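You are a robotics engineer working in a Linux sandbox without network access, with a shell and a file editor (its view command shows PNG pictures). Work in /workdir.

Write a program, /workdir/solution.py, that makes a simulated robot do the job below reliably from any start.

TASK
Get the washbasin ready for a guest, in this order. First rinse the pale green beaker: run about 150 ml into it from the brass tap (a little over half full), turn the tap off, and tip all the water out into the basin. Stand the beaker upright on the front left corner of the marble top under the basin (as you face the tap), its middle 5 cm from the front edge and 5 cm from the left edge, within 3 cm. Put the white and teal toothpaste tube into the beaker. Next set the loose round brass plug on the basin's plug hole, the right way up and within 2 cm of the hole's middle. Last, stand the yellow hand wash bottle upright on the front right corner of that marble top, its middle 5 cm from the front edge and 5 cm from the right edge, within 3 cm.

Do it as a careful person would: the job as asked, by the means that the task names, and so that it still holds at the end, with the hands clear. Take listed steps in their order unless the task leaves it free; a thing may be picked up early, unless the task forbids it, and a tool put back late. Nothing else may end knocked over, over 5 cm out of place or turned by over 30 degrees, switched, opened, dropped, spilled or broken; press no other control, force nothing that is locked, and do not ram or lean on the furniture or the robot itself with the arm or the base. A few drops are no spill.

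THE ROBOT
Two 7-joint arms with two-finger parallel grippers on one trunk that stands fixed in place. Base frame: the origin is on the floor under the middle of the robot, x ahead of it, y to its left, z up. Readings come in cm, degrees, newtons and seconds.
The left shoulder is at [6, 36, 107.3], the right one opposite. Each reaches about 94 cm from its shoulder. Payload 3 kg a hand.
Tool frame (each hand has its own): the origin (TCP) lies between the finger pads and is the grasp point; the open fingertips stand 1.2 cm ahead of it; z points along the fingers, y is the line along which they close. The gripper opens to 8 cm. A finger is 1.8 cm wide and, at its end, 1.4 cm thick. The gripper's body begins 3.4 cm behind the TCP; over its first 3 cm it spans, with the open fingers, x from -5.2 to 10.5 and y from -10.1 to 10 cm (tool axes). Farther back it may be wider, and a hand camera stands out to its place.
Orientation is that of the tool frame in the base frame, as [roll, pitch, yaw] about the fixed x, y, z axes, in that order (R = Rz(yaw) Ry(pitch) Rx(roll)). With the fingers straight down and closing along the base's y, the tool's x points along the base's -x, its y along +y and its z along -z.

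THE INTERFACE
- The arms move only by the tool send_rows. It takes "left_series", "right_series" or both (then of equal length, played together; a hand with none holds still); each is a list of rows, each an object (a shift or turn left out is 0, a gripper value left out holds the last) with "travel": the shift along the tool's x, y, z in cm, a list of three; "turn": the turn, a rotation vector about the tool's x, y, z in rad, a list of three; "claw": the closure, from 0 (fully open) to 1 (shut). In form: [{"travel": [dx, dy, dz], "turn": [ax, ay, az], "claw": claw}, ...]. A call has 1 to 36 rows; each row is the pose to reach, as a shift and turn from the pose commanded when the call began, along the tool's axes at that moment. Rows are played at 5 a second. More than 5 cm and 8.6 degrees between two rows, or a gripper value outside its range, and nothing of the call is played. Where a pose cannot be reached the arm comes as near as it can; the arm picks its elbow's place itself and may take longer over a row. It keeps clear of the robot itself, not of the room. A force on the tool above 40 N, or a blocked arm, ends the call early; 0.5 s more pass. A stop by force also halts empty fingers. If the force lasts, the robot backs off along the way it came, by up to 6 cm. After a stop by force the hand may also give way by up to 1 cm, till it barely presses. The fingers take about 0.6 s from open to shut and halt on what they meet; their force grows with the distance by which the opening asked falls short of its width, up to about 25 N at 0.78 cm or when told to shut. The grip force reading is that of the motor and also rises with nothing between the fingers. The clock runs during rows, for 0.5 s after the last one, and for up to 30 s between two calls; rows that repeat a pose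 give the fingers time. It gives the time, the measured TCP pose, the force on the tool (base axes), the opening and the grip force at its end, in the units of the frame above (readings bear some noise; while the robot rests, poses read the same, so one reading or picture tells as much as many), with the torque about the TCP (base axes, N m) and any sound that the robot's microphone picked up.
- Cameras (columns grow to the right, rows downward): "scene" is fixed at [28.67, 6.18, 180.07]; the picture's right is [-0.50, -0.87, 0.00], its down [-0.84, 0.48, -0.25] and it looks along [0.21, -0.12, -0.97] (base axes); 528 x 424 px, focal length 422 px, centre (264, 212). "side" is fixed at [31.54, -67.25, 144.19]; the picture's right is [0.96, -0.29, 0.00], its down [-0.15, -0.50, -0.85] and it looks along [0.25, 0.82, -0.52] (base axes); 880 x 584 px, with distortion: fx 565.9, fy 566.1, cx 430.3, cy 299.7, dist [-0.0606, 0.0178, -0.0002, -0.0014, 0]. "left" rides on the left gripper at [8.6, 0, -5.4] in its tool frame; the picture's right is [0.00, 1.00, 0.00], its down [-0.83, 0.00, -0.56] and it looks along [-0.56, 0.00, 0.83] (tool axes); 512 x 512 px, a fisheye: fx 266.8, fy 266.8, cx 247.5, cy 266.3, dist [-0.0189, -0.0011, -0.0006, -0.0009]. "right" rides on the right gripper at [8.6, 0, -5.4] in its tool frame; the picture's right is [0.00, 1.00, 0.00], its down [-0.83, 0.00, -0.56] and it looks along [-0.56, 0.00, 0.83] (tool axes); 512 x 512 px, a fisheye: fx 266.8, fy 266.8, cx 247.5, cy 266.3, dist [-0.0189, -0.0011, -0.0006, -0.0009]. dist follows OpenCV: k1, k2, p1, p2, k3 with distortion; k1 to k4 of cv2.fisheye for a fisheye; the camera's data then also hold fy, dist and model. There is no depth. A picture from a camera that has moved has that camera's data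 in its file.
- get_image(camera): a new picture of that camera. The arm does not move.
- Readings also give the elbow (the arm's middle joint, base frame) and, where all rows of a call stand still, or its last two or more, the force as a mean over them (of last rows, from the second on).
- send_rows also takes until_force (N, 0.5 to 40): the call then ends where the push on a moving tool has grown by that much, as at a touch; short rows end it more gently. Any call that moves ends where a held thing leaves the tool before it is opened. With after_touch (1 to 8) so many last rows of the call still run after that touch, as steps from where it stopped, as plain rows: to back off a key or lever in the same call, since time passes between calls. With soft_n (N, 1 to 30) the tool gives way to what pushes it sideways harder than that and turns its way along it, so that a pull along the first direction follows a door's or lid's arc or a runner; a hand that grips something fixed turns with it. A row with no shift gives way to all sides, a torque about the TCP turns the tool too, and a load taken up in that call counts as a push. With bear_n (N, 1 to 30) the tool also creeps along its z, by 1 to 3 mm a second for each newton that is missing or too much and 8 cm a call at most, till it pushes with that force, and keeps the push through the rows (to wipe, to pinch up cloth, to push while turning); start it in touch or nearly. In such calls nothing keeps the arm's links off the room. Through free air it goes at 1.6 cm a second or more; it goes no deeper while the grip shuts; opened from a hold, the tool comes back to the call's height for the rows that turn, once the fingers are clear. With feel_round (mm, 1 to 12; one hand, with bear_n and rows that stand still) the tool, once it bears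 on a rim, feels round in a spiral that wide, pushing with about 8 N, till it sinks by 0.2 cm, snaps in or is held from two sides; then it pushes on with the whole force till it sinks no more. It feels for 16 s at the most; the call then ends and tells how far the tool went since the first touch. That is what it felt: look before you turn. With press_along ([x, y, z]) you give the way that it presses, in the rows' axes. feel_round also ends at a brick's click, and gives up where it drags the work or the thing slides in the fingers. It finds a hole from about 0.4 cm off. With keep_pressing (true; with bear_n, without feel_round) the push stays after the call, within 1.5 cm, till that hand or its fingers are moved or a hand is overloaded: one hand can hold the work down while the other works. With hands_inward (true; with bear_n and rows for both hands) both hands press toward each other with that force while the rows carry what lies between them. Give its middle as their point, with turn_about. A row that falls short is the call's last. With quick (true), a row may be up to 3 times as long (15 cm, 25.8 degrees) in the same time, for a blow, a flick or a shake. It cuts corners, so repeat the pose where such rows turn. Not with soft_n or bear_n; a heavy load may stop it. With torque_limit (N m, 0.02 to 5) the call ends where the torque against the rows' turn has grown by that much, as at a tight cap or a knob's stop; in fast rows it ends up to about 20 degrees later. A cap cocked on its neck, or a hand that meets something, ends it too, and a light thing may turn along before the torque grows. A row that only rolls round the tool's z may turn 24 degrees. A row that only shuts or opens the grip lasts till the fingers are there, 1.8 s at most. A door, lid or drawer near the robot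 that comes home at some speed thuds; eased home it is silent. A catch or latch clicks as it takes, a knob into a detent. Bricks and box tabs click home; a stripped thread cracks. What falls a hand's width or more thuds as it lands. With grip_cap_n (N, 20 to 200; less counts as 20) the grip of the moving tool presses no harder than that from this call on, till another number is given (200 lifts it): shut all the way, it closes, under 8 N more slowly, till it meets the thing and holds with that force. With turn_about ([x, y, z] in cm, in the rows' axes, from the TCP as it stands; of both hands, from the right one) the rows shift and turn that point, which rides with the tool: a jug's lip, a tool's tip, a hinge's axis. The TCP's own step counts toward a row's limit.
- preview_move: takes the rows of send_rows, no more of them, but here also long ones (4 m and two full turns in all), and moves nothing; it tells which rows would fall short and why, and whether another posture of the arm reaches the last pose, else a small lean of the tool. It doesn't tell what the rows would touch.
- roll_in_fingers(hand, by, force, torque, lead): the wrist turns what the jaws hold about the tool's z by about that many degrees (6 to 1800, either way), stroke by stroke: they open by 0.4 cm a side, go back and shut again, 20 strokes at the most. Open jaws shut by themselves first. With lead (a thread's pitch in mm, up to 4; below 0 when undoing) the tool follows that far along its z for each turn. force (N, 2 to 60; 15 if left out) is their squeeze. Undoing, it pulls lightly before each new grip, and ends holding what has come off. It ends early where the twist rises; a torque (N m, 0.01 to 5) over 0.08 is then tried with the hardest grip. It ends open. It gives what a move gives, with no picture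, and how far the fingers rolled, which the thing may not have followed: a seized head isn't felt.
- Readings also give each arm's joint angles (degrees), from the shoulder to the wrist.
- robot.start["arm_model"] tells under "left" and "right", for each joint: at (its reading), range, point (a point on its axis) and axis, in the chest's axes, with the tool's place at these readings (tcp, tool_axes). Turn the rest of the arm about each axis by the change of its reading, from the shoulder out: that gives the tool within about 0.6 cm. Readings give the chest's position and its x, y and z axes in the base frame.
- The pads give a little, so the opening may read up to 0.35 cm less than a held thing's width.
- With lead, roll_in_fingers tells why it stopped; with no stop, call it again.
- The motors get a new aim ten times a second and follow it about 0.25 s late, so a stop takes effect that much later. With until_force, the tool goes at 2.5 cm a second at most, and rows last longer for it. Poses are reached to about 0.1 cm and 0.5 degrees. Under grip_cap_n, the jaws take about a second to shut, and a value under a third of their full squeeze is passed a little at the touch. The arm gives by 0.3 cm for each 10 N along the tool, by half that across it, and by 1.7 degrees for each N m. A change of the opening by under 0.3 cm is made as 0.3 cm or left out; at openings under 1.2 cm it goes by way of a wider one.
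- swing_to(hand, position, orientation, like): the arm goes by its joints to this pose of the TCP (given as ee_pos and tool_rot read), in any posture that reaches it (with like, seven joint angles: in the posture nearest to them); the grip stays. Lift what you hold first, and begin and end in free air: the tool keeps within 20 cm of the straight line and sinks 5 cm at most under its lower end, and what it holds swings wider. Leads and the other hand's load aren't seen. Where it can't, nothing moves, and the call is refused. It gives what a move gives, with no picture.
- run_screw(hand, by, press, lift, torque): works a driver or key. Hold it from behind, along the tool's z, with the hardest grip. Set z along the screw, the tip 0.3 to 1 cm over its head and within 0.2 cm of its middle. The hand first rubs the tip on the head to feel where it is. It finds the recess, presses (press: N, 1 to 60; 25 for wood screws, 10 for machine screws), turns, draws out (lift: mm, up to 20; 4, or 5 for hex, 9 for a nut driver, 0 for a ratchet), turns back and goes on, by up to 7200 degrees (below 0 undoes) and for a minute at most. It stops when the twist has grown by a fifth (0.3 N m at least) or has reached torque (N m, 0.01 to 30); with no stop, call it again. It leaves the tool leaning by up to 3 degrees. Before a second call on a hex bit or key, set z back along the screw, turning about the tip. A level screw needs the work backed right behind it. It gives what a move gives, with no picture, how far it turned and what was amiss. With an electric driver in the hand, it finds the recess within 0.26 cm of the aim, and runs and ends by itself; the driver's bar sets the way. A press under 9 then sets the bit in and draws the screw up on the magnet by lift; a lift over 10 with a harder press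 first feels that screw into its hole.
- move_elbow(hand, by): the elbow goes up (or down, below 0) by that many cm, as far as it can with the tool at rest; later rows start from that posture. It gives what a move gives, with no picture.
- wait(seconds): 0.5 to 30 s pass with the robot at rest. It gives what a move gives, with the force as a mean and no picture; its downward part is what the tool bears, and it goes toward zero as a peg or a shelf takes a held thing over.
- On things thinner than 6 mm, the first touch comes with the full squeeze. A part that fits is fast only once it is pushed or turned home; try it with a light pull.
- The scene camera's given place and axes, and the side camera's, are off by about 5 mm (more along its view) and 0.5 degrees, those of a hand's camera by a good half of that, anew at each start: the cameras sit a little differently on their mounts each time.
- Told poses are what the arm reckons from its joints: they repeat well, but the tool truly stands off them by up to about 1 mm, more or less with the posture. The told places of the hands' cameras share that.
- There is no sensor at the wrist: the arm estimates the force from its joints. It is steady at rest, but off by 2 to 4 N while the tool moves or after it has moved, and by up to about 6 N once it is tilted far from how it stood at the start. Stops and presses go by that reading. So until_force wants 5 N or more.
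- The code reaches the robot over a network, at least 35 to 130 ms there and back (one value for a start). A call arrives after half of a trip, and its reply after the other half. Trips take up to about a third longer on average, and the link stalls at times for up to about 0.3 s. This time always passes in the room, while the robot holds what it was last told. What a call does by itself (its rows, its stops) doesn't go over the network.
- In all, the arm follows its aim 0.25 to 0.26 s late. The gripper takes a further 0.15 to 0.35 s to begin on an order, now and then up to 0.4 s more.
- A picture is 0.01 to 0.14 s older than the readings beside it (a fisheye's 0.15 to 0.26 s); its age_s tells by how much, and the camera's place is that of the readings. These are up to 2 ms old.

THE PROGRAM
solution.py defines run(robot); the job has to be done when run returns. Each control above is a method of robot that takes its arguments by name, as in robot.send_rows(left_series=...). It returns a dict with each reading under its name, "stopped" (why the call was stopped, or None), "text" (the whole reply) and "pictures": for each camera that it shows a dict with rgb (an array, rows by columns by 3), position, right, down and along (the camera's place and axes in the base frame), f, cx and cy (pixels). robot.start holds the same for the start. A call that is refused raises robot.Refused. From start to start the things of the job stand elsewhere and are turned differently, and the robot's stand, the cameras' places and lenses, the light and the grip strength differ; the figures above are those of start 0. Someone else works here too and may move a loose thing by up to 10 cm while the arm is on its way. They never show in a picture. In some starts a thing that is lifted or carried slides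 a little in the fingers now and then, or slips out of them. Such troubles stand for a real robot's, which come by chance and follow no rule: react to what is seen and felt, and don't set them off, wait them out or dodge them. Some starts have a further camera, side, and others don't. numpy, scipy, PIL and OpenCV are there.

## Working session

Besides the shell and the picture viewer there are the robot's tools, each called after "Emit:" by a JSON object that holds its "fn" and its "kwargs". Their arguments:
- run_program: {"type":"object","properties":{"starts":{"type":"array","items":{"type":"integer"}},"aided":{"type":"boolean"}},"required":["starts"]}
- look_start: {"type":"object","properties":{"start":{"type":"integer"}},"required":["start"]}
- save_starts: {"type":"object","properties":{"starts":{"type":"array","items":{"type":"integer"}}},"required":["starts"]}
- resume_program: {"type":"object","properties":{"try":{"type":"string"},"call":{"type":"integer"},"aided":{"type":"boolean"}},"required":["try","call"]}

Start 0 reads:
time_s: 0.0
left_ee_pos: [48.44, 20.96, 128.31]
left_tool_rot: [180.0, 0.0, -180.0]
left_contact_force: [0.0, 0.0, 0.0]
left_wrist_torque: [0.0, 0.0, 0.0]
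left_finger_gap: 8.0
left_gripper_force: 0.1
left_joint angles: [9.4, -18.3, 8.2, 106.8, 2.6, 91.4, 17.2]
left_elbow: [3.69, 35.19, 139.89]
right_ee_pos: [53.38, -22.06, 126.02]
right_tool_rot: [180.0, 0.0, 180.0]
right_contact_force: [0.0, 0.0, 0.0]
right_wrist_torque: [0.0, 0.0, 0.0]
right_finger_gap: 8.0
right_gripper_force: 0.0
right_joint angles: [8.6, -11.4, 6.9, 103.4, 1.4, 87.9, 15.3]
right_elbow: [7.61, -34.79, 139.91]
chest position: [0.0, -0.01, 107.31]
chest axes: [[1.0, 0.0, 0.0], [0.0, 1.0, 0.0], [0.0, 0.0, 1.0]]
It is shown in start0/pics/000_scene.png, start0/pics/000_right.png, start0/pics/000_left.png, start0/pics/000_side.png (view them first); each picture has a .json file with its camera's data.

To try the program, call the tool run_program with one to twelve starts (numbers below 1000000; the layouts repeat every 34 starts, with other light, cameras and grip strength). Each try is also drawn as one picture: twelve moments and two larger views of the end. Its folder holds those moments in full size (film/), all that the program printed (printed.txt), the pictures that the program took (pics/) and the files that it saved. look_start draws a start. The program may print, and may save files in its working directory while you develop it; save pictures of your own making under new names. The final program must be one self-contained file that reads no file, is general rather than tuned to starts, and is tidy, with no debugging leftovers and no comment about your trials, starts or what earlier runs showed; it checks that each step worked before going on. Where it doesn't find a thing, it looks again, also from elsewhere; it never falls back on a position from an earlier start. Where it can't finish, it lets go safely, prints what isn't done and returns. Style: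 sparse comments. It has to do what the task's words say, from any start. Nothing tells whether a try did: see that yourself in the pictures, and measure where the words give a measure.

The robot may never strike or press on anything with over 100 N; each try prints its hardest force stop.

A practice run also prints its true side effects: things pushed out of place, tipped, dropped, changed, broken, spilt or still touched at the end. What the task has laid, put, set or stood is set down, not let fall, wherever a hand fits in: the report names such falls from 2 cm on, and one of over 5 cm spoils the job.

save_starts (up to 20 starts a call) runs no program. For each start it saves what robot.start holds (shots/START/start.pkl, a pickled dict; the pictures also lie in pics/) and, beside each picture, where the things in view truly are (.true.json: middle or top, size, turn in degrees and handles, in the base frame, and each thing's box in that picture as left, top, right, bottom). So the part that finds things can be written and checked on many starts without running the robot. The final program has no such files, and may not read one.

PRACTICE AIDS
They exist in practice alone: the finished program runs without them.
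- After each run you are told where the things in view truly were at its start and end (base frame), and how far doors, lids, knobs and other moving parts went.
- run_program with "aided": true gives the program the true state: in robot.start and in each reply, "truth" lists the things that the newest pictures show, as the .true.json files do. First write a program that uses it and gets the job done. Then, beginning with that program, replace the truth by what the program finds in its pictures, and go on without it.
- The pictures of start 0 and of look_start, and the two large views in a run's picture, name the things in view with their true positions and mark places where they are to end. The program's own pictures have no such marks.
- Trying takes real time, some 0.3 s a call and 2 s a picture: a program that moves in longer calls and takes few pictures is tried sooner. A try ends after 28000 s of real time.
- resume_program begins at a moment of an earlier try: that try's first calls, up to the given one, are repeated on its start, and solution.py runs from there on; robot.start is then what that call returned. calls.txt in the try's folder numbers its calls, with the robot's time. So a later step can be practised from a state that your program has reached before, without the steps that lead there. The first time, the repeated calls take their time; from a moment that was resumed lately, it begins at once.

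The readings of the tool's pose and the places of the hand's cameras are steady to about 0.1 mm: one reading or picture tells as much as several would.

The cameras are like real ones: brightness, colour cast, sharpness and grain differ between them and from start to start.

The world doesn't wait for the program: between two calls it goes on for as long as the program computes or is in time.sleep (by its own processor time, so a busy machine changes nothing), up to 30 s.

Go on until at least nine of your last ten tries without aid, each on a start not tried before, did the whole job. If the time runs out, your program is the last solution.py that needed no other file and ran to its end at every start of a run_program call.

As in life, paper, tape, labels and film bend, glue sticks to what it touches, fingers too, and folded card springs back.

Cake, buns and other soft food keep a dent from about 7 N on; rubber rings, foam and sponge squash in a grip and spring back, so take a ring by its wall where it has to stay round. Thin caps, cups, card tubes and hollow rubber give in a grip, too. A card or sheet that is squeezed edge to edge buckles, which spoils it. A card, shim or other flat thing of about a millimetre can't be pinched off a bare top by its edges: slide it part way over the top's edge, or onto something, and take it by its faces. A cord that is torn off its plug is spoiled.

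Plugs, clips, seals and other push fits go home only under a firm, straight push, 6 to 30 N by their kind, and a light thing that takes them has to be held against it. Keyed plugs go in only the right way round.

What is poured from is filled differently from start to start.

```bash
cd /workdir; ls -laR . | head -50; cat start0/pics/*.json; nproc; free -g; python3 -c "import cv2, scipy, numpy; print(cv2.__version__, scipy.__version__, numpy.__version__)"; pip list 2>/dev/null
```

```text
.:
total 16
drwxr-xr-x  4 agent agent 4096 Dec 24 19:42 .
drwxr-xr-x 22 root  root  4096 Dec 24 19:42 ..
drwxr-xr-x  2 agent agent 4096 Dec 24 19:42 pics
drwxr-xr-x  3 agent agent 4096 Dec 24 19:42 start0

./pics:
total 8
drwxr-xr-x 2 agent agent 4096 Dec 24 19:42 .
drwxr-xr-x 4 agent agent 4096 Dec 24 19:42 ..

./start0:
total 12
drwxr-xr-x 3 agent agent 4096 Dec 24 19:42 .
drwxr-xr-x 4 agent agent 4096 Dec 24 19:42 ..
drwxr-xr-x 2 agent agent 4096 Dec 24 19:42 pics

./start0/pics:
total 1808
drwxr-xr-x 2 agent agent   4096 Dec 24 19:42 .
drwxr-xr-x 3 agent agent   4096 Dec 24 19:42 ..
-rw-r--r-- 1 agent agent    268 Jan  1  1970 000_left.json
-rw-r--r-- 1 agent agent 342986 Jan  1  1970 000_left.png
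-rw-r--r-- 1 agent agent    270 Jan  1  1970 000_right.json
-rw-r--r-- 1 agent agent 339098 Jan  1  1970 000_right.png
-rw-r--r-- 1 agent agent    196 Jan  1  1970 000_scene.json
-rw-r--r-- 1 agent agent 371508 Jan  1  1970 000_scene.png
-rw-r--r-- 1 agent agent    276 Jan  1  1970 000_side.json
-rw-r--r-- 1 agent agent 768559 Jan  1  1970 000_side.png
{"position": [39.88, 20.98, 133.78], "right": [-0.0001, 1.0, 0.0002], "down": [0.8271, -0.0, 0.562], "along": [0.562, 0.0002, -0.8271], "f": 266.8, "cx": 247.5, "cy": 266.3, "fy": 266.8, "dist": [-0.0189, -0.0011, -0.0006, -0.0009], "model": "fisheye", "age_s": 0.174}{"position": [44.77, -22.05, 131.41], "right": [0.0, 1.0, 0.0001], "down": [0.8267, -0.0001, 0.5627], "along": [0.5627, 0.0001, -0.8267], "f": 266.8, "cx": 247.5, "cy": 266.3, "fy": 266.8, "dist": [-0.0189, -0.0011, -0.0006, -0.0009], "model": "fisheye", "age_s": 0.198}{"position": [28.67, 6.18, 180.07], "right": [-0.4959, -0.8684, 0.0], "down": [-0.8417, 0.4807, -0.2458], "along": [0.2134, -0.1219, -0.9693], "f": 421.5, "cx": 264.0, "cy": 212.0, "age_s": 0.063}{"position": [31.54, -67.25, 144.19], "right": [0.956, -0.2934, 0.0], "down": [-0.1532, -0.4992, -0.8529], "along": [0.2502, 0.8153, -0.5221], "f": 565.9, "cx": 430.3, "cy": 299.7, "fy": 566.1, "dist": [-0.0606, 0.0178, -0.0002, -0.0014, 0], "model": "radial", "age_s": 0.071}2
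               total        used        free      shared  buff/cache   available
Mem:               3           0           3           0           0           3
Swap:              0           0           0
4.12.0 1.16.1 2.3.5
```

View /workdir/start0/pics/000_scene.png

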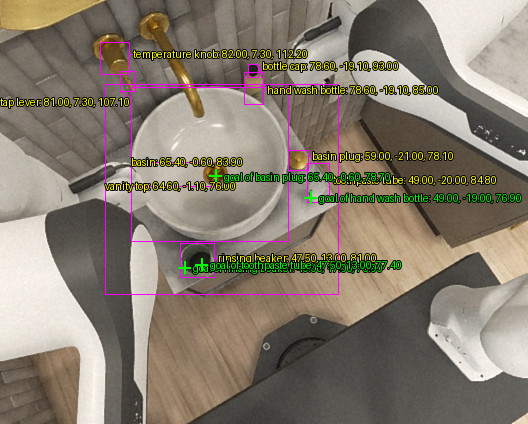

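View /workdir/start0/pics/000_side.png

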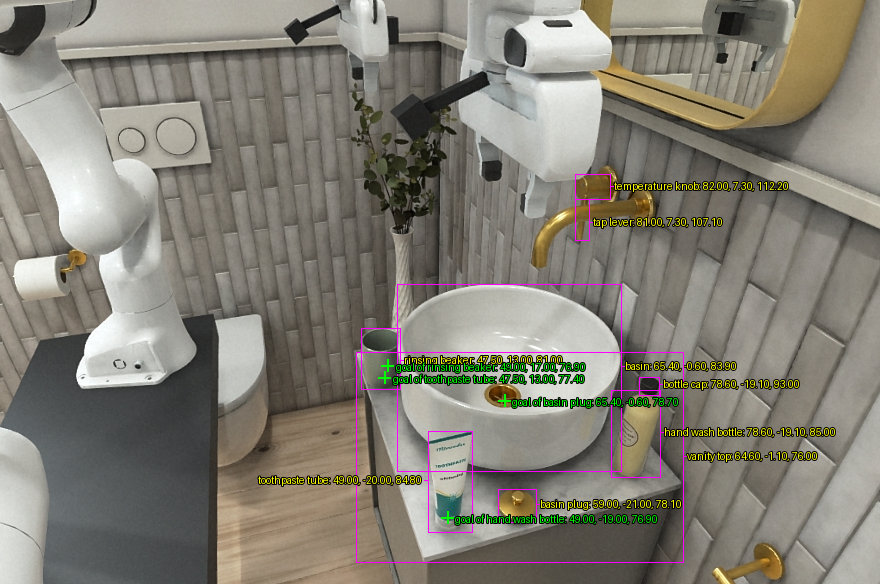

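View /workdir/start0/pics/000_left.png

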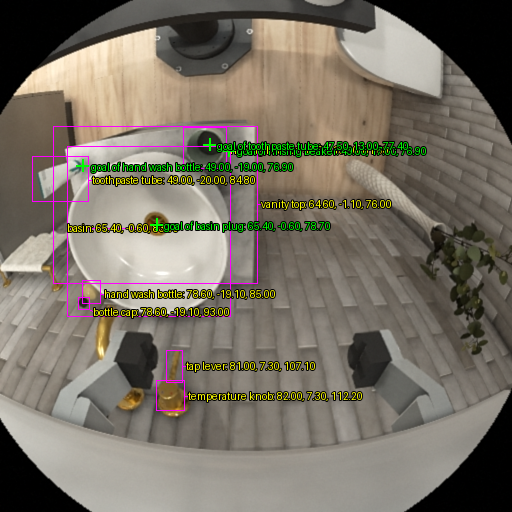

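View /workdir/start0/pics/000_right.png

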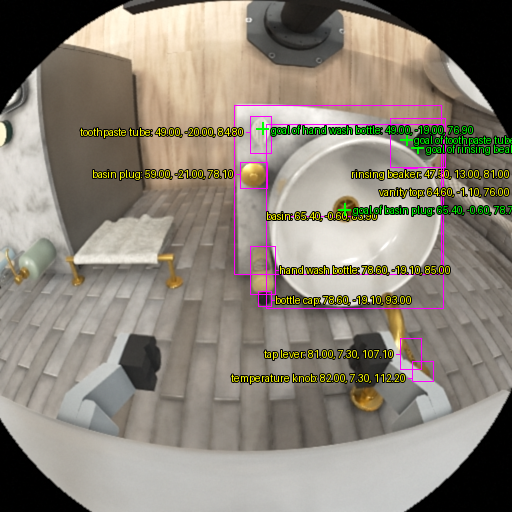

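Emit:
{"fn": "save_starts", "kwargs": {"starts": [0,1,2,3,4,5,6,7,8,9,10,11,12,13,14,15,16,17,18,19]}}

```text
shots/0: start.pkl, pics/000_scene.true.json, pics/000_right.true.json, pics/000_left.true.json, pics/000_side.true.json
shots/1: start.pkl, pics/000_scene.true.json, pics/000_right.true.json, pics/000_left.true.json, pics/000_side.true.json
shots/2: start.pkl, pics/000_scene.true.json, pics/000_right.true.json, pics/000_left.true.json, pics/000_side.true.json
shots/3: start.pkl, pics/000_scene.true.json, pics/000_right.true.json, pics/000_left.true.json, pics/000_side.true.json
shots/4: start.pkl, pics/000_scene.true.json, pics/000_right.true.json, pics/000_left.true.json, pics/000_side.true.json
shots/5: start.pkl, pics/000_scene.true.json, pics/000_right.true.json, pics/000_left.true.json, pics/000_side.true.json
shots/6: start.pkl, pics/000_scene.true.json, pics/000_right.true.json, pics/000_left.true.json, pics/000_side.true.json
shots/7: start.pkl, pics/000_scene.true.json, pics/000_right.true.json, pics/000_left.true.json, pics/000_side.true.json
shots/8: start.pkl, pics/000_scene.true.json, pics/000_right.true.json, pics/000_left.true.json, pics/000_side.true.json
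shots/9: start.pkl, pics/000_scene.true.json, pics/000_right.true.json, pics/000_left.true.json, pics/000_side.true.json
shots/10: start.pkl, pics/000_scene.true.json, pics/000_right.true.json, pics/000_left.true.json, pics/000_side.true.json
shots/11: start.pkl, pics/000_scene.true.json, pics/000_right.true.json, pics/000_left.true.json, pics/000_side.true.json
shots/12: start.pkl, pics/000_scene.true.json, pics/000_right.true.json, pics/000_left.true.json, pics/000_side.true.json
shots/13: start.pkl, pics/000_scene.true.json, pics/000_right.true.json, pics/000_left.true.json, pics/000_side.true.json
shots/14: start.pkl, pics/000_scene.true.json, pics/000_right.true.json, pics/000_left.true.json, pics/000_side.true.json
shots/15: start.pkl, pics/000_scene.true.json, pics/000_right.true.json, pics/000_left.true.json, pics/000_side.true.json
shots/16: start.pkl, pics/000_scene.true.json, pics/000_right.true.json, pics/000_left.true.json, pics/000_side.true.json
shots/17: start.pkl, pics/000_scene.true.json, pics/000_right.true.json, pics/000_left.true.json, pics/000_side.true.json
shots/18: start.pkl, pics/000_scene.true.json, pics/000_right.true.json, pics/000_left.true.json, pics/000_side.true.json
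shots/19: start.pkl, pics/000_scene.true.json, pics/000_right.true.json, pics/000_left.true.json, pics/000_side.true.json
```

```bash
cd /workdir; ls shots/0 shots/0/pics; cat shots/0/pics/000_side.true.json; echo; python3 -c "
import pickle
s=pickle.load(open('shots/0/start.pkl','rb'))
for k,v in s.items():
    if k=='pictures':
        for c,p in v.items(): print(c,{a:(b if a!='rgb' else b.shape) for a,b in p.items()})
    else: print(k,':',v)
"
```

```text
shots/0:
pics
start.pkl

shots/0/pics:
000_left.json
000_left.png
000_left.true.json
000_right.json
000_right.png
000_right.true.json
000_scene.json
000_scene.png
000_scene.true.json
000_side.json
000_side.png
000_side.true.json
{"time_s": 0.0, "things": [{"name": "rinsing beaker", "centre": [47.5, 13.0, 81.0], "size": [7.2, 7.0, 8.8], "yaw": -178.0, "tilt": 0, "foot_top_z": [76.6, 85.4], "box": [361, 328, 400, 389]}, {"name": "basin", "centre": [65.4, -0.6, 83.9], "size": [35.6, 35.6, 14.6], "yaw": 0.0, "tilt": 0, "foot_top_z": [76.6, 91.2], "box": [397, 284, 621, 471]}, {"name": "vanity top", "centre": [64.6, -1.1, 76.0], "size": [40.8, 46.7, 1.2], "yaw": 0.0, "tilt": 0, "foot_top_z": [75.4, 76.6], "box": [356, 352, 683, 562]}, {"name": "toothpaste tube", "centre": [49.0, -20.0, 84.8], "size": [5.6, 3.6, 16.5], "yaw": 0.0, "tilt": 0, "foot_top_z": [76.6, 93.1], "box": [428, 431, 472, 532]}, {"name": "basin plug", "centre": [59.0, -21.0, 78.1], "size": [5.4, 5.4, 3.0], "yaw": 0.0, "tilt": 0, "foot_top_z": [76.6, 79.6], "box": [498, 489, 536, 522]}, {"name": "plug hole", "top": [65.4, -0.6, 78.7], "size": [2.4, 2.4], "yaw": 0.0}, {"name": "hand wash bottle", "centre": [78.6, -19.1, 85.0], "size": [4.8, 4.8, 16.8], "yaw": -84.0, "tilt": 0, "foot_top_z": [76.6, 93.4], "box": [611, 390, 660, 477]}, {"name": "temperature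 knob", "centre": [82.0, 7.3, 112.2], "handles": [[81.4, 7.3, 112.2]], "moves": "turns", "axis": [1.0, 0.0, 0.0], "pivot": [82.0, 7.3, 112.2], "now": 0.0, "shut_open": [-45.0, 45.0], "box": [575, 174, 610, 199]}, {"name": "tap lever", "centre": [81.0, 7.3, 107.1], "handles": [[81.0, 7.3, 105.0]], "moves": "turns", "axis": [0.0, 1.0, 0.0], "pivot": [81.0, 7.3, 111.4], "now": 0.0, "shut_open": [0.0, 48.0], "box": [575, 199, 589, 240]}, {"name": "bottle cap", "centre": [78.6, -19.1, 93.0], "size": [2.5, 2.4, 1.4], "yaw": -84.0, "tilt": 0, "foot_top_z": [92.3, 93.7], "box": [639, 377, 659, 395]}]}
stopped : None
text : time_s: 0.0
left_ee_pos: [48.44, 20.96, 128.31]
left_tool_rot: [180.0, 0.0, -180.0]
left_contact_force: [0.0, 0.0, 0.0]
left_wrist_torque: [0.0, 0.0, 0.0]
left_finger_gap: 8.0
left_gripper_force: 0.1
left_joint angles: [9.4, -18.3, 8.2, 106.8, 2.6, 91.4, 17.2]
left_elbow: [3.69, 35.19, 139.89]
right_ee_pos: [53.38, -22.06, 126.02]
right_tool_rot: [180.0, 0.0, 180.0]
right_contact_force: [0.0, 0.0, 0.0]
right_wrist_torque: [0.0, 0.0, 0.0]
right_finger_gap: 8.0
right_gripper_force: 0.0
right_joint angles: [8.6, -11.4, 6.9, 103.4, 1.4, 87.9, 15.3]
right_elbow: [7.61, -34.79, 139.91]
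chest position: [0.0, -0.01, 107.31]
chest axes: [[1.0, 0.0, 0.0], [0.0, 1.0, 0.0], [0.0, 0.0, 1.0]]
time_s : 0.0
left_ee_pos : [48.44, 20.96, 128.31]
left_tool_rot : [180.0, 0.0, -180.0]
left_contact_force : [0.0, 0.0, 0.0]
left_wrist_torque : [0.0, 0.0, 0.0]
left_finger_gap : 8.0
left_gripper_force : 0.1
left_joint angles : [9.4, -18.3, 8.2, 106.8, 2.6, 91.4, 17.2]
left_elbow : [3.69, 35.19, 139.89]
right_ee_pos : [53.38, -22.06, 126.02]
right_tool_rot : [180.0, 0.0, 180.0]
right_contact_force : [0.0, 0.0, 0.0]
right_wrist_torque : [0.0, 0.0, 0.0]
right_finger_gap : 8.0
right_gripper_force : 0.0
right_joint angles : [8.6, -11.4, 6.9, 103.4, 1.4, 87.9, 15.3]
right_elbow : [7.61, -34.79, 139.91]
chest position : [0.0, -0.01, 107.31]
chest axes : [[1.0, 0.0, 0.0], [0.0, 1.0, 0.0], [0.0, 0.0, 1.0]]
scene {'position': array([ 28.67,   6.18, 180.07]), 'right': array([-0.4959, -0.8684,  0.    ]), 'down': array([-0.8417,  0.4807, -0.2458]), 'along': array([ 0.2134, -0.1219, -0.9693]), 'f': 421.5, 'cx': 264.0, 'cy': 212.0, 'age_s': 0.063, 'rgb': (424, 528, 3)}
right {'position': array([ 44.77, -22.05, 131.41]), 'right': array([0.e+00, 1.e+00, 1.e-04]), 'down': array([ 8.267e-01, -1.000e-04,  5.627e-01]), 'along': array([ 5.627e-01,  1.000e-04, -8.267e-01]), 'f': 266.8, 'cx': 247.5, 'cy': 266.3, 'fy': 266.8, 'dist': array([-0.0189, -0.0011, -0.0006, -0.0009]), 'model': 'fisheye', 'age_s': 0.198, 'rgb': (512, 512, 3)}
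left {'position': array([ 39.88,  20.98, 133.78]), 'right': array([-1.e-04,  1.e+00,  2.e-04]), 'down': array([ 0.8271, -0.    ,  0.562 ]), 'along': array([ 5.620e-01,  2.000e-04, -8.271e-01]), 'f': 266.8, 'cx': 247.5, 'cy': 266.3, 'fy': 266.8, 'dist': array([-0.0189, -0.0011, -0.0006, -0.0009]), 'model': 'fisheye', 'age_s': 0.174, 'rgb': (512, 512, 3)}
side {'position': array([ 31.54, -67.25, 144.19]), 'right': array([ 0.956 , -0.2934,  0.    ]), 'down': array([-0.1532, -0.4992, -0.8529]), 'along': array([ 0.2502,  0.8153, -0.5221]), 'f': 565.9, 'cx': 430.3, 'cy': 299.7, 'fy': 566.1, 'dist': array([-0.0606,  0.0178, -0.0002, -0.0014,  0.    ]), 'model': 'radial', 'age_s': 0.071, 'rgb': (584, 880, 3)}
arm_model : {'left': {'at': [9.39, -18.33, 8.15, 106.79, 2.56, 91.37, 17.19], 'range': [[-164.0, 164.0], [-99.0, 99.0], [-164.0, 164.0], [6.0, 174.0], [-164.0, 164.0], [-33.0, 179.0], [-209.0, 119.0]], 'point': [[6.0, 36.0, 0.0], [6.0, 36.0, 0.0], [-3.8, 37.62, 30.0], [3.66, 35.2, 32.57], [40.03, 23.56, 41.72], [40.03, 23.56, 41.72], [48.44, 20.96, 31.02]], 'axis': [[0.0, 0.0, -1.0], [0.1631, 0.9866, 0.0], [0.3102, -0.0513, -0.9493], [0.2942, 0.9547, 0.0446], [-0.9551, 0.2954, -0.0238], [0.2955, 0.9553, -0.0001], [0.0002, 0.0, 1.0]], 'slides': [False, False, False, False, False, False, False], 'tcp': [48.44, 20.96, 21.02], 'tool_axes': [[-1.0, 0.0, 0.0002], [0.0, 1.0, 0.0], [-0.0002, 0.0, -1.0]]}, 'right': {'at': [8.59, -11.41, 6.87, 103.43, 1.36, 87.87, 15.27], 'range': [[-164.0, 164.0], [-99.0, 99.0], [-164.0, 164.0], [6.0, 174.0], [-164.0, 164.0], [-33.0, 179.0], [-209.0, 119.0]], 'point': [[6.0, -36.0, 0.0], [6.0, -36.0, 0.0], [-0.18, -36.93, 30.98], [7.61, -34.76, 32.6], [44.87, -24.38, 39.43], [44.87, -24.38, 39.43], [53.36, -22.06, 28.73]], 'axis': [[0.0, 0.0, 1.0],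 [-0.1493, 0.9888, 0.0], [-0.1956, -0.0295, 0.9802], [-0.2642, 0.9642, -0.0237], [0.964, 0.2632, -0.0367], [-0.2634, 0.9647, 0.0], [0.0005, 0.0001, -1.0]], 'slides': [False, False, False, False, False, False, False], 'tcp': [53.37, -22.06, 18.73], 'tool_axes': [[-1.0, 0.0, -0.0005], [0.0, 1.0, 0.0001], [0.0005, 0.0001, -1.0]]}}
```

Emit:
{"fn": "save_starts", "kwargs": {"starts": [20,21,22,23,24,25,26,27,28,29,30,31,32,33]}}

```text
shots/20: start.pkl, pics/000_scene.true.json, pics/000_right.true.json, pics/000_left.true.json, pics/000_side.true.json
shots/21: start.pkl, pics/000_scene.true.json, pics/000_right.true.json, pics/000_left.true.json, pics/000_side.true.json
shots/22: start.pkl, pics/000_scene.true.json, pics/000_right.true.json, pics/000_left.true.json, pics/000_side.true.json
shots/23: start.pkl, pics/000_scene.true.json, pics/000_right.true.json, pics/000_left.true.json, pics/000_side.true.json
shots/24: start.pkl, pics/000_scene.true.json, pics/000_right.true.json, pics/000_left.true.json, pics/000_side.true.json
shots/25: start.pkl, pics/000_scene.true.json, pics/000_right.true.json, pics/000_left.true.json, pics/000_side.true.json
shots/26: start.pkl, pics/000_scene.true.json, pics/000_right.true.json, pics/000_left.true.json, pics/000_side.true.json
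shots/27: start.pkl, pics/000_scene.true.json, pics/000_right.true.json, pics/000_left.true.json, pics/000_side.true.json
shots/28: start.pkl, pics/000_scene.true.json, pics/000_right.true.json, pics/000_left.true.json, pics/000_side.true.json
shots/29: start.pkl, pics/000_scene.true.json, pics/000_right.true.json, pics/000_left.true.json, pics/000_side.true.json
shots/30: start.pkl, pics/000_scene.true.json, pics/000_right.true.json, pics/000_left.true.json, pics/000_side.true.json
shots/31: start.pkl, pics/000_scene.true.json, pics/000_right.true.json, pics/000_left.true.json, pics/000_side.true.json
shots/32: start.pkl, pics/000_scene.true.json, pics/000_right.true.json, pics/000_left.true.json, pics/000_side.true.json
shots/33: start.pkl, pics/000_scene.true.json, pics/000_right.true.json, pics/000_left.true.json, pics/000_side.true.json
```

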